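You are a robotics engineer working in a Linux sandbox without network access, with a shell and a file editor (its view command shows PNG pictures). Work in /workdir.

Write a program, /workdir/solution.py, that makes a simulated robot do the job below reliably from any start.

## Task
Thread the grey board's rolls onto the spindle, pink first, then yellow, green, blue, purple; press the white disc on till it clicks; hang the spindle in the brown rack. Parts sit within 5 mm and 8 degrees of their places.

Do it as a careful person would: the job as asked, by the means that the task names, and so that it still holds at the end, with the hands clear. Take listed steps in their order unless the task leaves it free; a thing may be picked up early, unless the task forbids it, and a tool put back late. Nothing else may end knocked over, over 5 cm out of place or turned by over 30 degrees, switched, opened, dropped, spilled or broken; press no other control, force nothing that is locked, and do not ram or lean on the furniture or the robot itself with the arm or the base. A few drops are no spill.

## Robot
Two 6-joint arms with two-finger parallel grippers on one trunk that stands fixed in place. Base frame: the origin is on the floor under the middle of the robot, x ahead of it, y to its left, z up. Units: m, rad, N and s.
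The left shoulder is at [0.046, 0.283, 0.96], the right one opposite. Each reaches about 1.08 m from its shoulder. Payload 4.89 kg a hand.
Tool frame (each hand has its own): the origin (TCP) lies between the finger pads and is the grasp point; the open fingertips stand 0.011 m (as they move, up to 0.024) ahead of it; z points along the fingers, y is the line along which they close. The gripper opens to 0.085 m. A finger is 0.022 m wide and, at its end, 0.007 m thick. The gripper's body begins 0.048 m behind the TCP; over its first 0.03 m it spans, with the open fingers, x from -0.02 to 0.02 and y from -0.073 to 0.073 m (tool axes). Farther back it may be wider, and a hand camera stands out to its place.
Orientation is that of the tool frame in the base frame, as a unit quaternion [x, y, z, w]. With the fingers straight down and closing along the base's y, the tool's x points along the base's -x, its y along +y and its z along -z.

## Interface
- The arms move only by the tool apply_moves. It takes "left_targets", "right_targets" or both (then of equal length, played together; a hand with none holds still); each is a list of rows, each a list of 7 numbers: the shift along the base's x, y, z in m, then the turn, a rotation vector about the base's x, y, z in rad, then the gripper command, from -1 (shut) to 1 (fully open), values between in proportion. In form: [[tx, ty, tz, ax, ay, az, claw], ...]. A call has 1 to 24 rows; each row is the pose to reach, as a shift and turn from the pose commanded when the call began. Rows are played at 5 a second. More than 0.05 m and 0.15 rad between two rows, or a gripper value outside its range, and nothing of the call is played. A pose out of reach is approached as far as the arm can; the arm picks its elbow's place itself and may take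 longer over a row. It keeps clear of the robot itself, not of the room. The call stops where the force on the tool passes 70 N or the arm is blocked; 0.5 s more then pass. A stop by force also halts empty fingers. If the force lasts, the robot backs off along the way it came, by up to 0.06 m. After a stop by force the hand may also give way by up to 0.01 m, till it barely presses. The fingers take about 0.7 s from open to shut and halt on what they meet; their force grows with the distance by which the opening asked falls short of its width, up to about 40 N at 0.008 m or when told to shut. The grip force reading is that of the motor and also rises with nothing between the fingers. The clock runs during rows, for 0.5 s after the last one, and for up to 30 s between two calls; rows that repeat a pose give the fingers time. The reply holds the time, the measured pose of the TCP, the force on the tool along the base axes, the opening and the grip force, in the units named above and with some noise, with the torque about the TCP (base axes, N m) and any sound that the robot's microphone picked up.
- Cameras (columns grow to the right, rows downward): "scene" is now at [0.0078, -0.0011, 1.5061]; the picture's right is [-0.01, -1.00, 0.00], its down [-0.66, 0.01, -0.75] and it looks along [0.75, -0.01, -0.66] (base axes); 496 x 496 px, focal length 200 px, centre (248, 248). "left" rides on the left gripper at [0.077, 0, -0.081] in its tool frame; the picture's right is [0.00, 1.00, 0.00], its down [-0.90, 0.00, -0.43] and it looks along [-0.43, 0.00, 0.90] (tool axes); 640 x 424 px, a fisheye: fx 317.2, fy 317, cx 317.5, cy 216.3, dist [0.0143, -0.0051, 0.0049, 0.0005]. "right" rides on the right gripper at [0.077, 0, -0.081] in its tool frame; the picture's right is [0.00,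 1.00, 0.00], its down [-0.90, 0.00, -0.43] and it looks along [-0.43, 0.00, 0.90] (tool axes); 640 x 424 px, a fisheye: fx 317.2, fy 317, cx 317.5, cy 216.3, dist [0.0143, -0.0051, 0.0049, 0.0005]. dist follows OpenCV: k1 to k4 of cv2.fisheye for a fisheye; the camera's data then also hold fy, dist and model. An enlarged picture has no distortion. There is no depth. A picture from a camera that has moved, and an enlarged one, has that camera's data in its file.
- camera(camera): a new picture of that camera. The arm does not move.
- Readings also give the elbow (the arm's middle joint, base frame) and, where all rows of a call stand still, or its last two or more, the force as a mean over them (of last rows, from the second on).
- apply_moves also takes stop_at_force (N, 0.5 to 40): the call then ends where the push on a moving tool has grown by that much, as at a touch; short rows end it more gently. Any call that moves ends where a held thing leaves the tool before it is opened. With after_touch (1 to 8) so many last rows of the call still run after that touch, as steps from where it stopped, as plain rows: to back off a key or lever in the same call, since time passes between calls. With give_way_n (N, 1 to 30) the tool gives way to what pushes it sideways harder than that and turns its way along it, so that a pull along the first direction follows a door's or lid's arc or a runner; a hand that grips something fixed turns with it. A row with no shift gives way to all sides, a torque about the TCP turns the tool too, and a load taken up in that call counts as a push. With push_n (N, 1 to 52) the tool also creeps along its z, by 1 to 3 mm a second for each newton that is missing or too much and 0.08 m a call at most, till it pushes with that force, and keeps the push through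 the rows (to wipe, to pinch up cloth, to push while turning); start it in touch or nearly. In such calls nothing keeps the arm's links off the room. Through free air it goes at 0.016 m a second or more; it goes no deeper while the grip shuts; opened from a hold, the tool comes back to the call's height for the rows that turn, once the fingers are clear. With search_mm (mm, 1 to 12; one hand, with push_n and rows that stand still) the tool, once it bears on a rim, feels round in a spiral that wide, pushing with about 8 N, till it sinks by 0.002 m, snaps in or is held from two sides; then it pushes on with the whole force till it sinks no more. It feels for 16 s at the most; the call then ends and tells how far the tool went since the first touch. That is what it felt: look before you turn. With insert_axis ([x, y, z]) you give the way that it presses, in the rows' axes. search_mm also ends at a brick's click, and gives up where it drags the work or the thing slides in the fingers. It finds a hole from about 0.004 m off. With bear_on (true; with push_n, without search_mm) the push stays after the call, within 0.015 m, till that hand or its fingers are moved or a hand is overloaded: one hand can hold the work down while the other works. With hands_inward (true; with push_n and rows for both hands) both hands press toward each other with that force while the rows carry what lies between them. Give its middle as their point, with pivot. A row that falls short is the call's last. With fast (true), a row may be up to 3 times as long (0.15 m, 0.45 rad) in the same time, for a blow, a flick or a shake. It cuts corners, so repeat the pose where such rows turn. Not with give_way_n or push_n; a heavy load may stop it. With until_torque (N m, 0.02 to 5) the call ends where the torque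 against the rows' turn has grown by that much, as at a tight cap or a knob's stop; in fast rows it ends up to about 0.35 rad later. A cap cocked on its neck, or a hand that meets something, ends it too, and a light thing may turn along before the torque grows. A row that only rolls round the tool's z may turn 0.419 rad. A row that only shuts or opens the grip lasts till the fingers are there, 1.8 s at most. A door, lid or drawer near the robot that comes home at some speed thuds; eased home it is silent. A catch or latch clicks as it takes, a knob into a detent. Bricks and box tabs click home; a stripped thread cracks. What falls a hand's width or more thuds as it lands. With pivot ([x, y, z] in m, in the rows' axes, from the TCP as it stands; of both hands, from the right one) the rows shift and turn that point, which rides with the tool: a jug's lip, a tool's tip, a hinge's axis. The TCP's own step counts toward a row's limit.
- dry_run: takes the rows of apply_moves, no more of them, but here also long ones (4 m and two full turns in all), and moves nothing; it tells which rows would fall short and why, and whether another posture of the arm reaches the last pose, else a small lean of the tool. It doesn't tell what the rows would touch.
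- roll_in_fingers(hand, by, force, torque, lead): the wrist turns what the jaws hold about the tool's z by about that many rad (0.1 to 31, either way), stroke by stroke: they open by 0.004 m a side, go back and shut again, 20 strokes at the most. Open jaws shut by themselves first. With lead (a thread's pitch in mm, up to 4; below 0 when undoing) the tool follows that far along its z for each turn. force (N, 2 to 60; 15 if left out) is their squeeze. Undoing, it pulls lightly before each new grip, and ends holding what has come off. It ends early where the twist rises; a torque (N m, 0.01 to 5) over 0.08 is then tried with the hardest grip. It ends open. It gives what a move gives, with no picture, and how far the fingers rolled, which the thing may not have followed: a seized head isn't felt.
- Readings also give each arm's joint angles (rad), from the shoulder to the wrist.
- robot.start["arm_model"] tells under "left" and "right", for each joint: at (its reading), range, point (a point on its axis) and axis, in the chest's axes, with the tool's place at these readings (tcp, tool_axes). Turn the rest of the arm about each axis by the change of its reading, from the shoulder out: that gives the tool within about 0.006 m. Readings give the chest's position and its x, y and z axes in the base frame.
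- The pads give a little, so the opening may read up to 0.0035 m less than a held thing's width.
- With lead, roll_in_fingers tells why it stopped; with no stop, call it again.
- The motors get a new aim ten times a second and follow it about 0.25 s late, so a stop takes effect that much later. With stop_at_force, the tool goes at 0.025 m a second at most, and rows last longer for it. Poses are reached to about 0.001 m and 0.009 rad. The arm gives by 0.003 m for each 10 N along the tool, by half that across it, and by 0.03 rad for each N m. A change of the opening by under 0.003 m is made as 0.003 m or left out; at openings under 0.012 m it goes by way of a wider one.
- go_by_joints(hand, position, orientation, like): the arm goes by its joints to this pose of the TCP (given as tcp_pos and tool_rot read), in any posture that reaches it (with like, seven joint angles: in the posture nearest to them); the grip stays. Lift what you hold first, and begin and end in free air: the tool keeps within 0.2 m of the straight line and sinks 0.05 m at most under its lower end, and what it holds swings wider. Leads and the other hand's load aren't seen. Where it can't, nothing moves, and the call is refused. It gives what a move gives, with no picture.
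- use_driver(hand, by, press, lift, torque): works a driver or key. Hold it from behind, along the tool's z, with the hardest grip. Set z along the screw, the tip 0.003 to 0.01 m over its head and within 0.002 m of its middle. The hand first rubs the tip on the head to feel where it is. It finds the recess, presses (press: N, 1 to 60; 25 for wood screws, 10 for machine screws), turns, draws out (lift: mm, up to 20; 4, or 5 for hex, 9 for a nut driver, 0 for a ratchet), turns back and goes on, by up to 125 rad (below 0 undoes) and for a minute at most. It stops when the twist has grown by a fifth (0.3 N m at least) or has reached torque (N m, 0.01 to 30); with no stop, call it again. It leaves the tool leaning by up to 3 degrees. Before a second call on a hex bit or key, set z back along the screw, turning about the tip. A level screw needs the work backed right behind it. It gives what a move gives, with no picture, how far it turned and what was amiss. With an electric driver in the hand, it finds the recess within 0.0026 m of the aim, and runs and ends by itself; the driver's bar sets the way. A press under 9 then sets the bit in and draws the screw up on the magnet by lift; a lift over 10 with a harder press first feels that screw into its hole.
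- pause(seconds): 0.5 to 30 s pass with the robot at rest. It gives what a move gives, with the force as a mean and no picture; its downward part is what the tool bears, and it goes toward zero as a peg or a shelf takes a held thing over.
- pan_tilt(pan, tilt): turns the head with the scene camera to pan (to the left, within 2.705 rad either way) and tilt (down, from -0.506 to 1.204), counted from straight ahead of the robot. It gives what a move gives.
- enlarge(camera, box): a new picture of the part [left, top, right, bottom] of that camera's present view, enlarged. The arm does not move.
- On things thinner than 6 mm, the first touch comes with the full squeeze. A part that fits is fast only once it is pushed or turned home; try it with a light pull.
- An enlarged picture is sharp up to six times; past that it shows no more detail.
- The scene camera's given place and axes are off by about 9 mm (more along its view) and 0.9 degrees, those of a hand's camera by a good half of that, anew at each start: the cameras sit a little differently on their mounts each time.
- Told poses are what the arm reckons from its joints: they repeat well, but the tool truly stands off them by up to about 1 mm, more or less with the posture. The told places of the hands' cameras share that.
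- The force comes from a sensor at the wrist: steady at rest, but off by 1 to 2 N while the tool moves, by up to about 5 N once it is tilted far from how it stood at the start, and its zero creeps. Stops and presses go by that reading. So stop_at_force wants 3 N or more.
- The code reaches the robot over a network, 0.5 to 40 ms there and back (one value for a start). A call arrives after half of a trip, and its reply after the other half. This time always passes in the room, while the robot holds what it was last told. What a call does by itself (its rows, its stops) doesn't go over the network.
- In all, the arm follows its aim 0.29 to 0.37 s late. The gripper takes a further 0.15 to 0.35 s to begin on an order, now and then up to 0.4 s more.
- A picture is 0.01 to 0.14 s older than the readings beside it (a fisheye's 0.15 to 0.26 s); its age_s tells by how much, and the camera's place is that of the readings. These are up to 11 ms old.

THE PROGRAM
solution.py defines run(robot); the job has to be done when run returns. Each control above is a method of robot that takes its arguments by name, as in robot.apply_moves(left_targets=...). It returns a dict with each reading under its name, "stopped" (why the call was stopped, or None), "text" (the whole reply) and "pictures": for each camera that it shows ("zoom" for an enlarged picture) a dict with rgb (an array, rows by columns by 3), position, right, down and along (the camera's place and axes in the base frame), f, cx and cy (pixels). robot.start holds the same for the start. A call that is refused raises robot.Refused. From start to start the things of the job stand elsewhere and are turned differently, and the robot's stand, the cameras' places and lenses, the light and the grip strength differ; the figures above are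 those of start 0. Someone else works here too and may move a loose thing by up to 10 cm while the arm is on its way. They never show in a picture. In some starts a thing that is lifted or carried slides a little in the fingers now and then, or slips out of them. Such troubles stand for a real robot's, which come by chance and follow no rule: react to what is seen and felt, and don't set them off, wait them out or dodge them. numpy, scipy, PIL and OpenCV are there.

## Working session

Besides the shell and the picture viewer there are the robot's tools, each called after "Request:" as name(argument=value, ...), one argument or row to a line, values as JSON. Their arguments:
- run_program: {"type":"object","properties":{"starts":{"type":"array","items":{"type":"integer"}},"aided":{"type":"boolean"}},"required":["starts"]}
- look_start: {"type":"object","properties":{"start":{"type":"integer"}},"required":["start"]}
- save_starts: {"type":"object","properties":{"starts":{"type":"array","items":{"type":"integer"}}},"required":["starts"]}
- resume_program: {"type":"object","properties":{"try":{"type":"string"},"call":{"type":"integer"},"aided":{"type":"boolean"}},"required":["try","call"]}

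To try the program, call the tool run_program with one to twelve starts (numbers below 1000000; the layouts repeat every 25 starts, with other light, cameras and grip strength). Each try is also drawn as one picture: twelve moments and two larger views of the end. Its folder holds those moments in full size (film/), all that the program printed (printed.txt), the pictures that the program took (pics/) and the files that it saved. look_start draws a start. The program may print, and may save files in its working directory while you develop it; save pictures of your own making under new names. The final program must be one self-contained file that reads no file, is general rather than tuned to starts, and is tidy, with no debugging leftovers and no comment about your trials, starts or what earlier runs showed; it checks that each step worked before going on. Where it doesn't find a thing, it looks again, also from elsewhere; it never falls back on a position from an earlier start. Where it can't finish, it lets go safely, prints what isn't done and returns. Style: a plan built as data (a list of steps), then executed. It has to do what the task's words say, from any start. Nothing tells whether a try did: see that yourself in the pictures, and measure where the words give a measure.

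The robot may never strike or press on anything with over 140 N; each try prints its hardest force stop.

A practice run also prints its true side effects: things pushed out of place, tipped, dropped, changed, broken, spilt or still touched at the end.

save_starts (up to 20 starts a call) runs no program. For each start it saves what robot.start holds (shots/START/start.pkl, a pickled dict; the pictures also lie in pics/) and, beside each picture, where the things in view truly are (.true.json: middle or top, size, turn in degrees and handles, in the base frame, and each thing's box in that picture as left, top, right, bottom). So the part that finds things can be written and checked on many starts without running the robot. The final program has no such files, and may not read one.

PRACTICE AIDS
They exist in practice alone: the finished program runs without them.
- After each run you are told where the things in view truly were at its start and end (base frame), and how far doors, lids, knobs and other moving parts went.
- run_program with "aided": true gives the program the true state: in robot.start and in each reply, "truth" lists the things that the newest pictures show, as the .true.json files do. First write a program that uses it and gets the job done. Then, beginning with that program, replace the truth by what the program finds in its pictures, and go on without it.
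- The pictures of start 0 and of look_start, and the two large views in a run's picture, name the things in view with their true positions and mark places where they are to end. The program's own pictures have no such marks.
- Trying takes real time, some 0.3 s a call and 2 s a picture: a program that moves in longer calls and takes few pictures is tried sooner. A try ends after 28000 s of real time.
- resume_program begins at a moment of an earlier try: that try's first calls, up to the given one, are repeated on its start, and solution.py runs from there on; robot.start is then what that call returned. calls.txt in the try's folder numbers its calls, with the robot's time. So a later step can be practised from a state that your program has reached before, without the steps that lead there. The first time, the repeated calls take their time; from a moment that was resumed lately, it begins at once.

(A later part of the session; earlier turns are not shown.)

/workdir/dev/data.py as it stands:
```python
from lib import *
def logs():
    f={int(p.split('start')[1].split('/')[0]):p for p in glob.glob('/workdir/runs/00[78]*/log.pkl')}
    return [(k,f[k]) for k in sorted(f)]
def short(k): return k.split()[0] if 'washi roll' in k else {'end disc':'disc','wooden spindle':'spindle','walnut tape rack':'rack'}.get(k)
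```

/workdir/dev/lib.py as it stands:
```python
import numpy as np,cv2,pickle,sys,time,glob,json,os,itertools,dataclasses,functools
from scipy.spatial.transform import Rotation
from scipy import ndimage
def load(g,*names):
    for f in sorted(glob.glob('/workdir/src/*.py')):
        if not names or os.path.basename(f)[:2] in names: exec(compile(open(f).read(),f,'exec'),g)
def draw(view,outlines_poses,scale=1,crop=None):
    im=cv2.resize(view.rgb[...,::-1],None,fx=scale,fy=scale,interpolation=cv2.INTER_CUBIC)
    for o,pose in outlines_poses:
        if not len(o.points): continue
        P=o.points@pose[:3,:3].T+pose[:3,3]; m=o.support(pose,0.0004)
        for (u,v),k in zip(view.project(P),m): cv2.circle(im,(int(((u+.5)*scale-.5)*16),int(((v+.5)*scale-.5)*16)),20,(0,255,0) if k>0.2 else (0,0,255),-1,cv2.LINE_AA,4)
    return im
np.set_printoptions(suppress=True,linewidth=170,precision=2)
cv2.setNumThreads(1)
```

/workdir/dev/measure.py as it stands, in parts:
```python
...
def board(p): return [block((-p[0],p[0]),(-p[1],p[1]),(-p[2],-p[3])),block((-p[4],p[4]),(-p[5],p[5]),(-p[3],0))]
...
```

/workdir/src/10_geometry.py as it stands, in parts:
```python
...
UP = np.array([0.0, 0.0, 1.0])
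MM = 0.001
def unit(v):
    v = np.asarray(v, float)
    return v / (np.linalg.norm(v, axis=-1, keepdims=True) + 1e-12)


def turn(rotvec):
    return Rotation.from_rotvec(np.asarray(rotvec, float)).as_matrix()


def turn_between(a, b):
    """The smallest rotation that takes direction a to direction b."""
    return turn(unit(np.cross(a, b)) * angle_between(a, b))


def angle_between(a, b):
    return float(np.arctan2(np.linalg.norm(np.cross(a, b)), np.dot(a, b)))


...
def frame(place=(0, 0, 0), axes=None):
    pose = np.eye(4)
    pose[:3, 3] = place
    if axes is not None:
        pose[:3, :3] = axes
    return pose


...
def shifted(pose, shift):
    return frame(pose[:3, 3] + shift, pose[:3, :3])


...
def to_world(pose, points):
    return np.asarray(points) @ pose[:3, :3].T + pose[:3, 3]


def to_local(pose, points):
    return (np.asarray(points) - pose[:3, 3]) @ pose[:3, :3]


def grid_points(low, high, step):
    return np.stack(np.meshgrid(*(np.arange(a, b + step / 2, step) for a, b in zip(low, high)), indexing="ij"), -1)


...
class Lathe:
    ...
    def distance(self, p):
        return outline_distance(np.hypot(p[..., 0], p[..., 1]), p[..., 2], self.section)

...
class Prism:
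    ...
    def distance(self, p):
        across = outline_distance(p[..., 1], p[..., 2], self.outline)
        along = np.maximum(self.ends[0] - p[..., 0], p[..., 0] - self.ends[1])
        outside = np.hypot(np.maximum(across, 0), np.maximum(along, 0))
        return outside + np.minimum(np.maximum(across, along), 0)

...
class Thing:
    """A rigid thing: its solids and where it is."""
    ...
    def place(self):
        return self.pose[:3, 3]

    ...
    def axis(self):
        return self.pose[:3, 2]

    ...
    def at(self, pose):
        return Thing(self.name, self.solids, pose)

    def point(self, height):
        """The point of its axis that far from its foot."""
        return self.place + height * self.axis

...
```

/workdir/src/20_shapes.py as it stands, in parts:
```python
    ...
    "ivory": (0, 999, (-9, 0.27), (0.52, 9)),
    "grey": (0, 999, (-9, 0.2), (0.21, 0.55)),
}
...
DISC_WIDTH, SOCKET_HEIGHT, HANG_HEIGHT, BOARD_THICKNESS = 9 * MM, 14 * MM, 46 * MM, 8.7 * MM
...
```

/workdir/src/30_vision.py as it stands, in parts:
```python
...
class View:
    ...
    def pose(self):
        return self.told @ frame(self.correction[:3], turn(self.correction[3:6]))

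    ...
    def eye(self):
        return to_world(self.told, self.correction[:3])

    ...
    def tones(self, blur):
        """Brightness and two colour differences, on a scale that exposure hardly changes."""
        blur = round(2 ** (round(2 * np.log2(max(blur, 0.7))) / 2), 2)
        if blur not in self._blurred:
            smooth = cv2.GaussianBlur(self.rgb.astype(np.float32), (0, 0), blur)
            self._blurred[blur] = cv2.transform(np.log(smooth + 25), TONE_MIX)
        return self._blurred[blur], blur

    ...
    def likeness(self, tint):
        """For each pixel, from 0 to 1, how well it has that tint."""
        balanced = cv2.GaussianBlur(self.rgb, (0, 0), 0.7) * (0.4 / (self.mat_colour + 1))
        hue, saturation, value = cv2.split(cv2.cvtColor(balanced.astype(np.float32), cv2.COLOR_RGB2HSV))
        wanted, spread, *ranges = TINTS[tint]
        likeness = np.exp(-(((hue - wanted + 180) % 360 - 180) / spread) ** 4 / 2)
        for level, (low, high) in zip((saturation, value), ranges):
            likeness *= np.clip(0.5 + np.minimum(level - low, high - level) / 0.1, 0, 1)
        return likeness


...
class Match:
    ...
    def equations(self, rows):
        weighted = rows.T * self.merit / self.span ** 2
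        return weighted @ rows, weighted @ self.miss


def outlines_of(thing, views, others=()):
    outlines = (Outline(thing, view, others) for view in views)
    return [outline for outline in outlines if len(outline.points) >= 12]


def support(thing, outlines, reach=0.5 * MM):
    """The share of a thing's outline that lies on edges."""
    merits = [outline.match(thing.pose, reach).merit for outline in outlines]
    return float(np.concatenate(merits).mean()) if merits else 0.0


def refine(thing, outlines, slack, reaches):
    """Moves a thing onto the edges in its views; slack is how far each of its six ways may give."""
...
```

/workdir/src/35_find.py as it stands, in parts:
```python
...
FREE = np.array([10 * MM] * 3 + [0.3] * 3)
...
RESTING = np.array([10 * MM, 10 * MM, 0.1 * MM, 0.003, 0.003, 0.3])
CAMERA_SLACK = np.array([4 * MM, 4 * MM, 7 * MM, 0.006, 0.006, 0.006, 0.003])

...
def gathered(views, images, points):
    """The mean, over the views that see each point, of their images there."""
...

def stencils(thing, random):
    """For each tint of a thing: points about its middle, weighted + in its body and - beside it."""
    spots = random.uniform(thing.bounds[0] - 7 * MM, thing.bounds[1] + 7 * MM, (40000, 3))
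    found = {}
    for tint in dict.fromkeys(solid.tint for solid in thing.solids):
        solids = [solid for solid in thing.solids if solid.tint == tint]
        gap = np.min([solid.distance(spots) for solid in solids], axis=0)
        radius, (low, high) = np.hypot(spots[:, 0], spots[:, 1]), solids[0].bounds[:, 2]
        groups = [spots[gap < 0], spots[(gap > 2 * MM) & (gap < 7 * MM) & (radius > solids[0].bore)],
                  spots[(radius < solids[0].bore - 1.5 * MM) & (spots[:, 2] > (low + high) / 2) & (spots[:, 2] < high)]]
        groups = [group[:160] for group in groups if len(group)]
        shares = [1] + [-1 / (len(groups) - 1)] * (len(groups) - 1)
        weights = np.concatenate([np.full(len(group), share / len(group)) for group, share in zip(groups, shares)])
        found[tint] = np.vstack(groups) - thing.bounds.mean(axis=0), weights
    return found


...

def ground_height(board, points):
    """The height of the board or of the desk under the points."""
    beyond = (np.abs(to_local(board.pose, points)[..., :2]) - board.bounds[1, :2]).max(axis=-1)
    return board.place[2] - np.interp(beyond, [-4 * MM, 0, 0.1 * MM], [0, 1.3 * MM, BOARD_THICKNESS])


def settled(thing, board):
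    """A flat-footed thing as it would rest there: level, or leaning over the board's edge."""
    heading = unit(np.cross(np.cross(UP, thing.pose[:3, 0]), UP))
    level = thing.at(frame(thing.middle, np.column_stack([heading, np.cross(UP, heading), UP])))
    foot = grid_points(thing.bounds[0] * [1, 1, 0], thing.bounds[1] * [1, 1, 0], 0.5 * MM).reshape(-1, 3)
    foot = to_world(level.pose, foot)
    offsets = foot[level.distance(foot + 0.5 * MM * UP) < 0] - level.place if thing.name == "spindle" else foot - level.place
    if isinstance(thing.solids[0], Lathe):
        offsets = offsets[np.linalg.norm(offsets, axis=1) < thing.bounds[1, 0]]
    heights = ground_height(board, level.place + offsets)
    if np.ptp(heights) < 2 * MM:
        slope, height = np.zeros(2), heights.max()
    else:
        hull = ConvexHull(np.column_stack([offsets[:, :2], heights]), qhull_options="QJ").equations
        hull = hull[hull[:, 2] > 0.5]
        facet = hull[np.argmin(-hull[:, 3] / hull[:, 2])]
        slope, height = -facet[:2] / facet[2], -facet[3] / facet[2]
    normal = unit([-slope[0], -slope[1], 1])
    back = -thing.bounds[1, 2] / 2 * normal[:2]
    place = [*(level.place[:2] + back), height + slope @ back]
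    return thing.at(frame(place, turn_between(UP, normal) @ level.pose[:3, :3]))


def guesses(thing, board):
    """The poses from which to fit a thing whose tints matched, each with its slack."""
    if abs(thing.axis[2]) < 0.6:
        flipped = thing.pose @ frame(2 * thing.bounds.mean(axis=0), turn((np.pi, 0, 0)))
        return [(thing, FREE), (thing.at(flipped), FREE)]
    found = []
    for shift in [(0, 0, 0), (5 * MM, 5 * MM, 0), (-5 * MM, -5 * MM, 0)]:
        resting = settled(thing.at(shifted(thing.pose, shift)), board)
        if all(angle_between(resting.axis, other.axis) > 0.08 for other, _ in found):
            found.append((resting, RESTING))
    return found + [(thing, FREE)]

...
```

View /tmp/a.png

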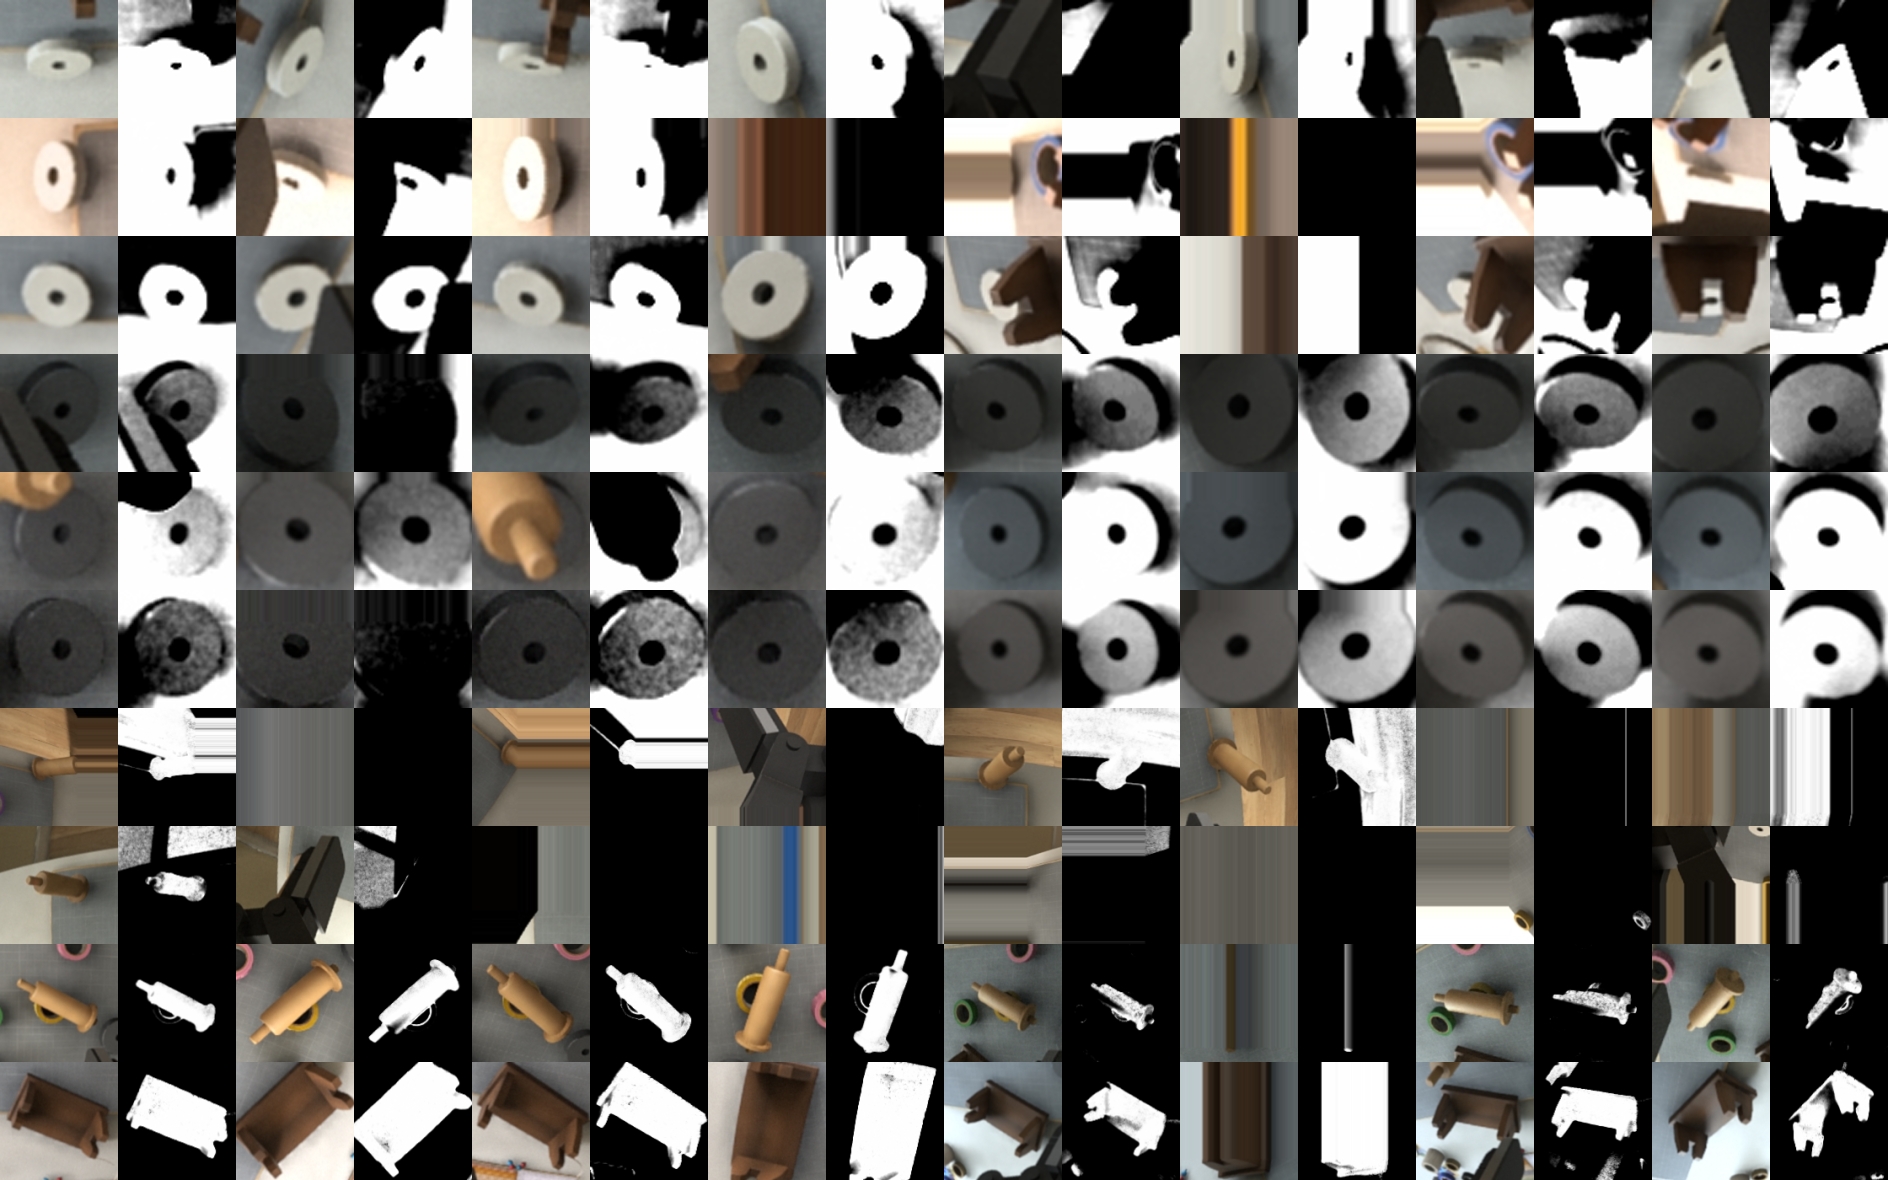

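```bash
cd /workdir && python3 - <<'E'
p='src/35_find.py'; s=open(p).read()
a=s.index("def stencils")
s=s[:a]+'''def ground_height(board, points):
    """The height of the board or of the desk under the points."""
    beyond = (np.abs(to_local(board.pose, points)[..., :2]) - board.bounds[1, :2]).max(axis=-1)
    return board.place[2] - np.interp(beyond, [-4 * MM, 0, 0.1 * MM], [0, 1.3 * MM, BOARD_THICKNESS])


def settled(thing, board):
    """An upright thing as it would rest there: level, or leaning over the board's edge."""
    heading = unit(np.cross(np.cross(UP, thing.pose[:3, 0]), UP))
    level = frame(thing.middle, np.column_stack([heading, np.cross(UP, heading), UP]))
    foot = grid_points(thing.bounds[0] * [1, 1, 0], thing.bounds[1] * [1, 1, 0], MM).reshape(-1, 3)
    foot = to_world(level, foot[thing.at(np.eye(4)).distance(foot) < 0.1 * MM])
    heights = ground_height(board, foot)
    normal, height = UP, heights.max()
    if np.ptp(heights) > 2 * MM:
        facets = ConvexHull(np.column_stack([(foot - thing.middle)[:, :2], heights]), qhull_options="QJ").equations
        facets = facets[facets[:, 2] > 0.5]
        under = facets[np.argmax(facets[:, 3] / facets[:, 2])]
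        normal, height = under[:3], -under[3] / under[2]
    half = thing.bounds[1, 2] / 2
    middle = np.array([*thing.middle[:2], height + half / normal[2]])
    return thing.at(frame(middle - half * normal, turn_between(UP, normal) @ level[:3, :3]))


def stencils(thing):
    """For each tint of a thing: points about its middle, weighted + where it shows and - beside that."""
    spots = np.random.default_rng(0).uniform(thing.bounds[0] - 7 * MM, thing.bounds[1] + 7 * MM, (40000, 3))
    radius, top = np.hypot(spots[:, 0], spots[:, 1]), np.abs(spots[:, 2] - thing.bounds[1, 2]) < 1.5 * MM
    masks = {}
    for tint in dict.fromkeys(solid.tint for solid in thing.solids):
        gap = np.min([solid.distance(spots) for solid in thing.solids if solid.tint == tint], axis=0)
        masks[tint] = gap < 0, (gap > 2 * MM) & (gap < 7 * MM) & (spots[:, 2] > 0)
    if thing.name in ("disc", "socket"):
        masks["hole"] = top & (radius < 4 * MM), top & (radius > 8 * MM) & (radius < 17 * MM)
    found = {}
    for tint, (inside, beside) in masks.items():
        inside, beside = spots[inside][:150], spots[beside][:200]
        weights = [1 / len(inside)] * len(inside) + [-1 / len(beside)] * len(beside)
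        found[tint] = np.vstack([inside, beside]) - thing.bounds.mean(axis=0), np.array(weights)
    return found


def seeds(views, images, patterns, grid, count):
    """The places in a level grid where a thing's tints look most like it."""
    step, response = grid[1, 0, 0] - grid[0, 0, 0], 0
    for tint, (points, weights) in patterns.items():
        spun = np.vstack([points @ turn(UP * angle) for angle in np.arange(0, 6.28, 0.2)])
        bins = (np.arange(-30, 32) - 0.5) * step
        kernel = np.histogram2d(spun[:, 0], spun[:, 1], bins, weights=np.resize(weights, len(spun)))[0]
        response += cv2.filter2D(gathered(views, images[tint], grid), -1, np.float32(kernel))
    peaks = (response == ndimage.maximum_filter(response, round(0.05 / step))) & (response > 0.35 * response.max())
    return grid[peaks][np.argsort(-response[peaks])[:count]]


def match_tints(thing, views, images, patterns, ground):
    """Upright and on its side: the poses near a spot of ground where the thing's tints match best."""
    random, step, size = np.random.default_rng(0), 2.5 * MM, np.ptp(thing.bounds, axis=0).max()
    wide = 0.8 * size + 0.01
    low = ground - (wide, wide, 0.02)
    voxels = grid_points(low, ground + (wide, wide, size + 0.01), step)
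    volumes = {tint: gathered(views, images[tint], voxels) for tint in patterns}
    rests = [(np.eye(3), thing.bounds[1, 2] / 2, 0), (turn((np.pi / 2, 0, 0)), thing.bounds[1, 0], 1)]
    for axes, height, free in rests[:1] if thing.name in ("socket", "rack") else rests:
        scatter = np.array([0.25 * size, 0.25 * size, free * 4 * MM, free * 0.1, free * 0.1, 3])
        places, turns = ground + [height * UP], Rotation.from_matrix([axes])
        for count in (1500,) + (300,) * 9:
            noise, parents = random.normal(size=(count, 6)) * scatter, random.integers(len(places), size=count)
            places = places[parents] + noise[:, :3]
            turns = Rotation.from_rotvec(noise[:, 3:] * UP) * turns[parents]
            turns = Rotation.from_rotvec(noise[:, 3:] * (1 - UP)) * turns
            scores = 0
            for tint, (points, weights) in patterns.items():
                spots = (points @ turns.as_matrix().transpose(0, 2, 1) + places[:, None] - low) / step
                scores += ndimage.map_coordinates(volumes[tint], spots.transpose(2, 0, 1), order=1) @ weights
            keep = np.argsort(-scores)[:12]
            places, turns, score = places[keep], turns[keep], scores[keep[0]] / len(patterns)
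            scatter = 0.75 * np.minimum(scatter, [0.07 * size, 0.07 * size, 1, 1, 1, 0.25])
        yield score, thing.at(frame(places[0], turns[0].as_matrix()) @ frame(-thing.bounds.mean(axis=0)))


def guesses(thing, board):
    """The poses from which to fit a thing whose tints matched, each with its slack."""
    if thing.axis[2] < 0.99:
        return [(thing, FREE), (thing.flipped(), FREE)]
    found = []
    for shift in (0, 5 * MM, -5 * MM):
        resting = settled(thing.at(shifted(thing.pose, shift * (1 - UP))), board)
        if all(angle_between(resting.axis, other.axis) > 0.08 for other, _ in found):
            found.append((resting, RESTING))
    return found


def fit_edges(thing, views, others, slack, spread):
    """The thing moved onto its edges from up to spread away, and their support."""
    outlines = outlines_of(thing, views, others)
    if not outlines:
        return thing, 0.0
    shifts = grid_points([-spread] * 3, [spread] * 3, spread / 5).reshape(-1, 3)
    shifts = shifts[np.all(np.abs(shifts) < 2 * slack[:3], axis=1)]
    votes = sum(outline.votes(thing.pose, shifts, spread / 7) for outline in outlines)
    thing = refine(thing.at(shifted(thing.pose, shifts[votes.argmax()])), outlines, slack, (3, 2.5, 2, 2, 1.5))
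    outlines = outlines_of(thing, views, others)
    thing = refine(thing, outlines, np.maximum(slack, SETTLING), (1.5, 1, 1, 0.7, 0.5, 0.5, 0.3, 0.3))
    return thing, support(thing, outlines)


def search(thing, views, board, others, margin):
    """Looks for a thing on the board and up to margin beyond it; None if it isn't there."""
    patterns = stencils(thing)
    images = {tint: [view.likeness(tint) for view in views] for tint in patterns}
    reach = np.abs(board.pose[:3, :3]) @ (board.bounds[1] + (margin, margin, 0))
    grid = grid_points(board.place - reach, board.place + reach, 2.5 * MM)[:, :, 0]
    lift = min(thing.bounds[1, 2], 14 * MM) * UP
    grid[..., 2] = ndimage.uniform_filter(ground_height(board, grid), 15)
    matches = [match for seed in seeds(views, images, patterns, grid + lift, 6)
               if all(other.distance(seed[None])[0] > 0 for other in others)
               for match in match_tints(thing, views, images, patterns, seed - lift)]
    matches.sort(key=lambda match: -match[0])
    fits = [(score, *fit_edges(guess, views, others, slack, 10 * MM))
            for score, rough in matches[:5] if score > 0.55 * matches[0][0]
            for guess, slack in guesses(rough, board)]
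    fits.sort(key=lambda fit: -fit[2] * fit[0] ** 0.25)
    return fits


'''
s=s.replace('''CAMERA_SLACK =''','''SETTLING = np.array([MM] * 3 + [0.03] * 3)
CAMERA_SLACK =''')
open(p,'w').write(s)
p='src/10_geometry.py'; s=open(p).read()
s=s.replace('''    def point(self, height):''','''    def flipped(self):
        """Turned end for end about its middle."""
        return self.at(self.pose @ frame(2 * self.bounds.mean(axis=0), turn((np.pi, 0, 0))))

    def point(self, height):''')
open(p,'w').write(s)
p='src/20_shapes.py'; s=open(p).read()
s=s.replace('"grey": (0, 999, (-9, 0.2), (0.21, 0.55))','"grey": (0, 999, (-9, 0.25), (0.1, 0.42))'); open(p,'w').write(s)
p='src/30_vision.py'; s=open(p).read()
s=s.replace('''        balanced = cv2.Gauss''','''        if tint == "hole":
            pits = cv2.morphologyEx(self.tones(1)[0][..., 0], cv2.MORPH_BLACKHAT, np.ones((21, 21), np.uint8))
            return np.clip(pits / 0.25 - 0.2, 0, 1)
        balanced = cv2.Gauss''')
open(p,'w').write(s)
E
cd dev; sed -i 's/-(tr\[.tilt.\] if tr else 0)/-(min(tr["tilt"],180-tr["tilt"]) if tr else 0)/' t_find.py; export OMP_NUM_THREADS=1 OPENBLAS_NUM_THREADS=1; time python3 t_find.py
```

```text
z1 z2 t t [758.39 758.39   3.33  20.15] [0.29 0.29 0.15 1.2 ]
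cam-pads [-0.13 -0.05  0.13 -0.43  1.63  0.45 -1.43] [0.63 0.55 0.44 5.45 5.09 5.41 1.86] [ 1.58  1.71  1.34 15.17 12.39 13.74  4.76]
pink tint 0.28 0.41 edge 0.4 0.49 rival [0. 0.] err [ 0.2 -0.2  0.4  2.3] [0.5 0.6 0.7 1. ]
    BAD 12 [ 0.37  0.41  0.    0.   -0.61 -0.42  0.53  5.05]
yellow tint 0.18 0.37 edge 0.36 0.5 rival [0. 0.] err [ 0.  -0.1 -0.3  2. ] [0.4 0.7 0.7 1.8]
    BAD 1 [ 0.36  0.48  0.    0.   -1.19 -0.27 -0.61  5.95]
    BAD 3 [  0.14   0.28   0.17   0.27   5.95 -15.9   11.63  84.59]
    BAD 12 [ 0.32  0.44  0.    0.    0.27 -1.15 -1.46  7.44]
    BAD 14 [ 0.2   0.48  0.    0.    0.87 -2.6  -1.01  4.34]
    BAD 15 [ 0.35  0.41  0.    0.   -0.84  0.23  0.15 15.1 ]
    BAD 22 [ 0.2   0.41  0.    0.   -1.03 -0.87 -2.12 -6.  ]
green tint 0.31 0.41 edge 0.39 0.51 rival [0. 0.] err [-0.1 -0.   0.4  1.4] [0.4 0.6 0.6 1.1]
blue tint 0.3 0.4 edge 0.35 0.55 rival [0. 0.] err [ 0.1 -0.1  0.   0.9] [0.5 0.8 0.8 1. ]
    BAD 9 [ 0.32  0.47  0.    0.   -1.34 -1.71 -0.21 15.71]
purple tint 0.32 0.41 edge 0.43 0.47 rival [0. 0.] err [ 0.1 -0.1  0.3  2.3] [0.3 0.5 0.7 1.2]
    BAD 20 [0.41 0.47 0.   0.   0.05 0.04 0.45 5.08]
rack tint 0.28 0.31 edge 0.43 0.48 rival [0.21 0.2 ] err [ 0.1 -0.2  0.4  0.3] [0.5 0.5 0.4 0.2]
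    BAD 7 [ 0.29  0.26  0.    0.    5.03  1.01 -1.96  1.45]
    BAD 13 [  0.28   0.17   0.     0.     0.81 -24.71  -2.77   0.82]
spindle tint 0.35 0.45 edge 0.36 0.45 rival [0.37 0.36] err [ 0.2 -0.2  0.2  0.1] [0.5 0.4 0.7 0.3]
    BAD 10 [ 0.4   0.34  0.34  0.21 -1.69 -7.03 -8.68  2.45]
    BAD 24 [   0.27    0.31    0.29    0.31  387.14 -316.93  -52.08   73.87]
disc tint 0.4 0.62 edge 0.39 0.55 rival [0.59 0.32] err [-0.1 -0.4  0.6  1.6] [0.6 0.5 0.6 0.8]
    BAD 0 [   0.43    0.26    0.44    0.25   41.98 -264.05   -7.42   42.91]
    BAD 3 [ 0.53  0.37  0.46  0.33  0.81 -1.9  -0.22 -5.1 ]
    BAD 5 [  0.53   0.37   0.47   0.27   1.    -0.43  -0.8  -10.83]
    BAD 17 [  0.56   0.35   0.43   0.21   0.35  -1.52  -1.18 -17.98]
    BAD 19 [ 0.37  0.4   0.43  0.22 -0.29 -1.98 -2.69  0.67]
socket tint 0.4 0.49 edge 0.36 0.42 rival [0.49 0.27] err [-0.3 -0.5  0.3  1.6] [0.3 0.7 0.5 0.9]
real	4m54.927s
user	9m36.626s
sys	0m3.408s
```

```bash
cd /workdir/dev && cat > t_set.py <<'E'
from data import *; load(globals(),'00','10','20','30','35','40')
for k,f in logs():
    L,T=pickle.load(open(f,'rb')); C,th=pickle.load(open(f[:-7]+'gt.pkl','rb')); th=dict(th); b=Thing('board',SHAPES['board'],th['board'])
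    for n,t in T.items():
        n=short(n)
        if n and n!='spindle' and t['tilt']>1:
            x=Thing(n,SHAPES[n],frame(np.array(t['centre'])-[0,0,SHAPES[n][-1].bounds[1,2]/2],turn(UP*np.radians(t['yaw'])))); s=settled(x,b)
            fit=x.at(th[n]); l=(np.abs(to_local(b.pose,t['centre']))[:2]-[.1175,.29])*1000
            print(k,n,'out',l.round(1),'true',t['tilt'],round(t['centre'][2]*1000,1),'settled',np.degrees(angle_between(s.axis,UP)).round(1),(s.middle[2]*1000).round(1),'fit',np.degrees(angle_between(fit.axis,UP)).round(1),(fit.middle[2]*1000).round(1))
E
python3 t_set.py
```

```text
0 yellow out [  6.2 -70.1] true 21 765.0 settled 15.3 763.7 fit 16.7 763.2
0 disc out [   3.3 -193.2] true 25 762.0 settled 17.6 761.1 fit 112.1 754.6
3 disc out [   4.6 -152.7] true 23 762.0 settled 17.0 759.9 fit 17.9 761.8
4 disc out [   9.7 -190. ] true 19 761.0 settled 14.5 759.4 fit 19.8 761.4
5 yellow out [   5.4 -230.2] true 22 765.0 settled 15.7 763.6 fit 24.2 764.5
5 disc out [   3.8 -153.6] true 25 762.0 settled 17.3 760.8 fit 14.2 761.2
6 pink out [  7.  -98.7] true 20 764.0 settled 15.0 763.3 fit 22.4 765.2
6 blue out [  4.  -17.3] true 24 766.0 settled 16.4 763.9 fit 22.2 765.0
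7 rack out [  9.2 -98.1] true 9 790.0 settled 7.4 789.0 fit 10.5 788.0
7 green out [   9.  -123.7] true 18 764.0 settled 14.1 762.4 fit 20.1 764.3
8 pink out [   8.2 -205.8] true 19 764.0 settled 14.5 763.4 fit 21.4 764.6
8 blue out [   8.1 -158.2] true 20 764.0 settled 14.6 763.4 fit 21.1 764.3
8 disc out [   8.8 -285.4] true 18 760.0 settled 15.0 760.0 fit 18.1 761.4
9 pink out [  4.2 -44.1] true 24 766.0 settled 16.3 763.8 fit 24.3 764.4
11 green out [  6.1 -49.9] true 21 765.0 settled 15.4 763.1 fit 21.9 764.3
11 purple out [  11.  -252.1] true 17 764.0 settled 13.4 762.3 fit 18.9 762.8
12 purple out [ 10.4 -73.8] true 18 764.0 settled 13.6 762.8 fit 20.3 762.9
13 rack out [   4.8 -185.5] true 7 791.0 settled 6.2 790.5 fit 7.8 788.2
13 blue out [   8.9 -219.5] true 19 764.0 settled 14.2 763.2 fit 19.5 764.5
14 disc out [   2.1 -217.1] true 26 763.0 settled 18.6 761.3 fit 26.8 762.3
15 blue out [-101.9    3.2] true 25 766.0 settled 17.0 763.7 fit 25.0 763.9
17 yellow out [  8.  -54.5] true 20 764.0 settled 14.6 763.1 fit 22.5 763.3
17 disc out [   2.1 -271.4] true 27 763.0 settled 18.6 761.3 fit 9.0 761.8
18 blue out [ 11.5 -82.7] true 16 763.0 settled 13.2 762.1 fit 18.4 762.0
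19 disc out [-29.    6.8] true 21 761.0 settled 15.8 759.9 fit 21.7 758.3
20 pink out [   9.  -280.2] true 19 764.0 settled 14.2 763.2 fit 20.2 764.0
20 green out [   8.1 -115.2] true 19 764.0 settled 14.5 763.3 fit 20.3 764.6
21 purple out [ 2. -5.] true 18 764.0 settled 14.3 762.5 fit 19.2 763.3
22 yellow out [  3.8 -96.3] true 24 766.0 settled 16.6 764.3 fit 18.0 763.9
23 yellow out [   6.1 -239. ] true 21 765.0 settled 15.5 763.2 fit 22.9 763.9
24 yellow out [ 8.4 -3.7] true 16 763.0 settled 13.6 762.6 fit 18.8 763.1
24 green out [   3.8 -268.4] true 23 765.0 settled 16.5 763.9 fit 21.8 764.8
```

```bash
cd /workdir && python3 - <<'E'
p='src/35_find.py'; s=open(p).read()
a=s.index("def ground_height"); b=s.index("def stencils")
s=s[:a]+'''def ground_height(board, points):
    """The height of the board or of the desk under the points."""
    beyond = np.any(np.abs(to_local(board.pose, points)[..., :2]) > board.bounds[1, :2], axis=-1)
    return board.place[2] - BOARD_THICKNESS * beyond


def settled(thing, board):
    """An upright thing as it would rest there: level, or leaning over the board's edge."""
    foot = grid_points(thing.bounds[0] * [1, 1, 0], thing.bounds[1] * [1, 1, 0], MM).reshape(-1, 3)
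    foot = foot[thing.at(np.eye(4)).distance(foot) < 0.1 * MM]
    middle, half = thing.middle, thing.bounds[1, 2] / 2
    level = turn_between(thing.axis, UP) @ thing.pose[:3, :3]
    pose = frame(middle, level)
    for _ in range(3):
        spots = to_world(pose, foot)
        heights = ground_height(board, spots)
        normal, height = UP, heights.max()
        if np.ptp(heights) > 0:
            hull = ConvexHull(np.column_stack([(spots - middle)[:, :2], heights]), qhull_options="QJ")
            facets = hull.equations[hull.equations[:, 2] > 0.5]
            under = facets[np.argmax(facets[:, 3] / facets[:, 2])]
            normal, height = under[:3], -under[3] / under[2]
        middle[2] = height + half / normal[2]
        pose = frame(middle - half * normal, turn_between(UP, normal) @ level)
    return thing.at(pose)


'''+s[b:]
open(p,'w').write(s)
E
cd dev; python3 t_set.py | awk '{print $1,$2,$(NF-7),$(NF-6),$(NF-4),$(NF-3)}' | paste - - - 
```

```text
0 yellow 21 765.0 19.8 764.4	0 disc 25 762.0 23.3 762.2	3 disc 23 762.0 22.0 760.8
4 disc 19 761.0 17.6 759.9	5 yellow 22 765.0 20.5 764.4	5 disc 25 762.0 22.8 761.8
6 pink 20 764.0 19.2 763.9	6 blue 24 766.0 22.2 764.9	7 rack 9 790.0 8.6 789.5
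7 green 18 764.0 17.4 762.9	8 pink 19 764.0 18.3 763.9	8 blue 20 764.0 18.5 764.0
8 disc 18 760.0 18.3 760.6	9 pink 24 766.0 22.0 764.7	11 green 21 765.0 20.0 763.9
11 purple 17 764.0 16.4 762.7	12 purple 18 764.0 16.8 763.2	13 rack 7 791.0 7.0 790.9
13 blue 19 764.0 17.5 763.7	14 disc 26 763.0 25.3 762.5	15 blue 25 766.0 23.2 764.7
17 yellow 20 764.0 18.5 763.7	17 disc 27 763.0 25.3 762.5	18 blue 16 763.0 16.1 762.5
19 disc 21 761.0 19.9 760.6	20 pink 19 764.0 17.7 763.7	20 green 19 764.0 18.4 763.9
21 purple 18 764.0 16.5 762.5	22 yellow 24 766.0 22.5 765.3	23 yellow 21 765.0 20.1 764.0
24 yellow 16 763.0 15.0 762.5	24 green 23 765.0 22.2 764.9	
```

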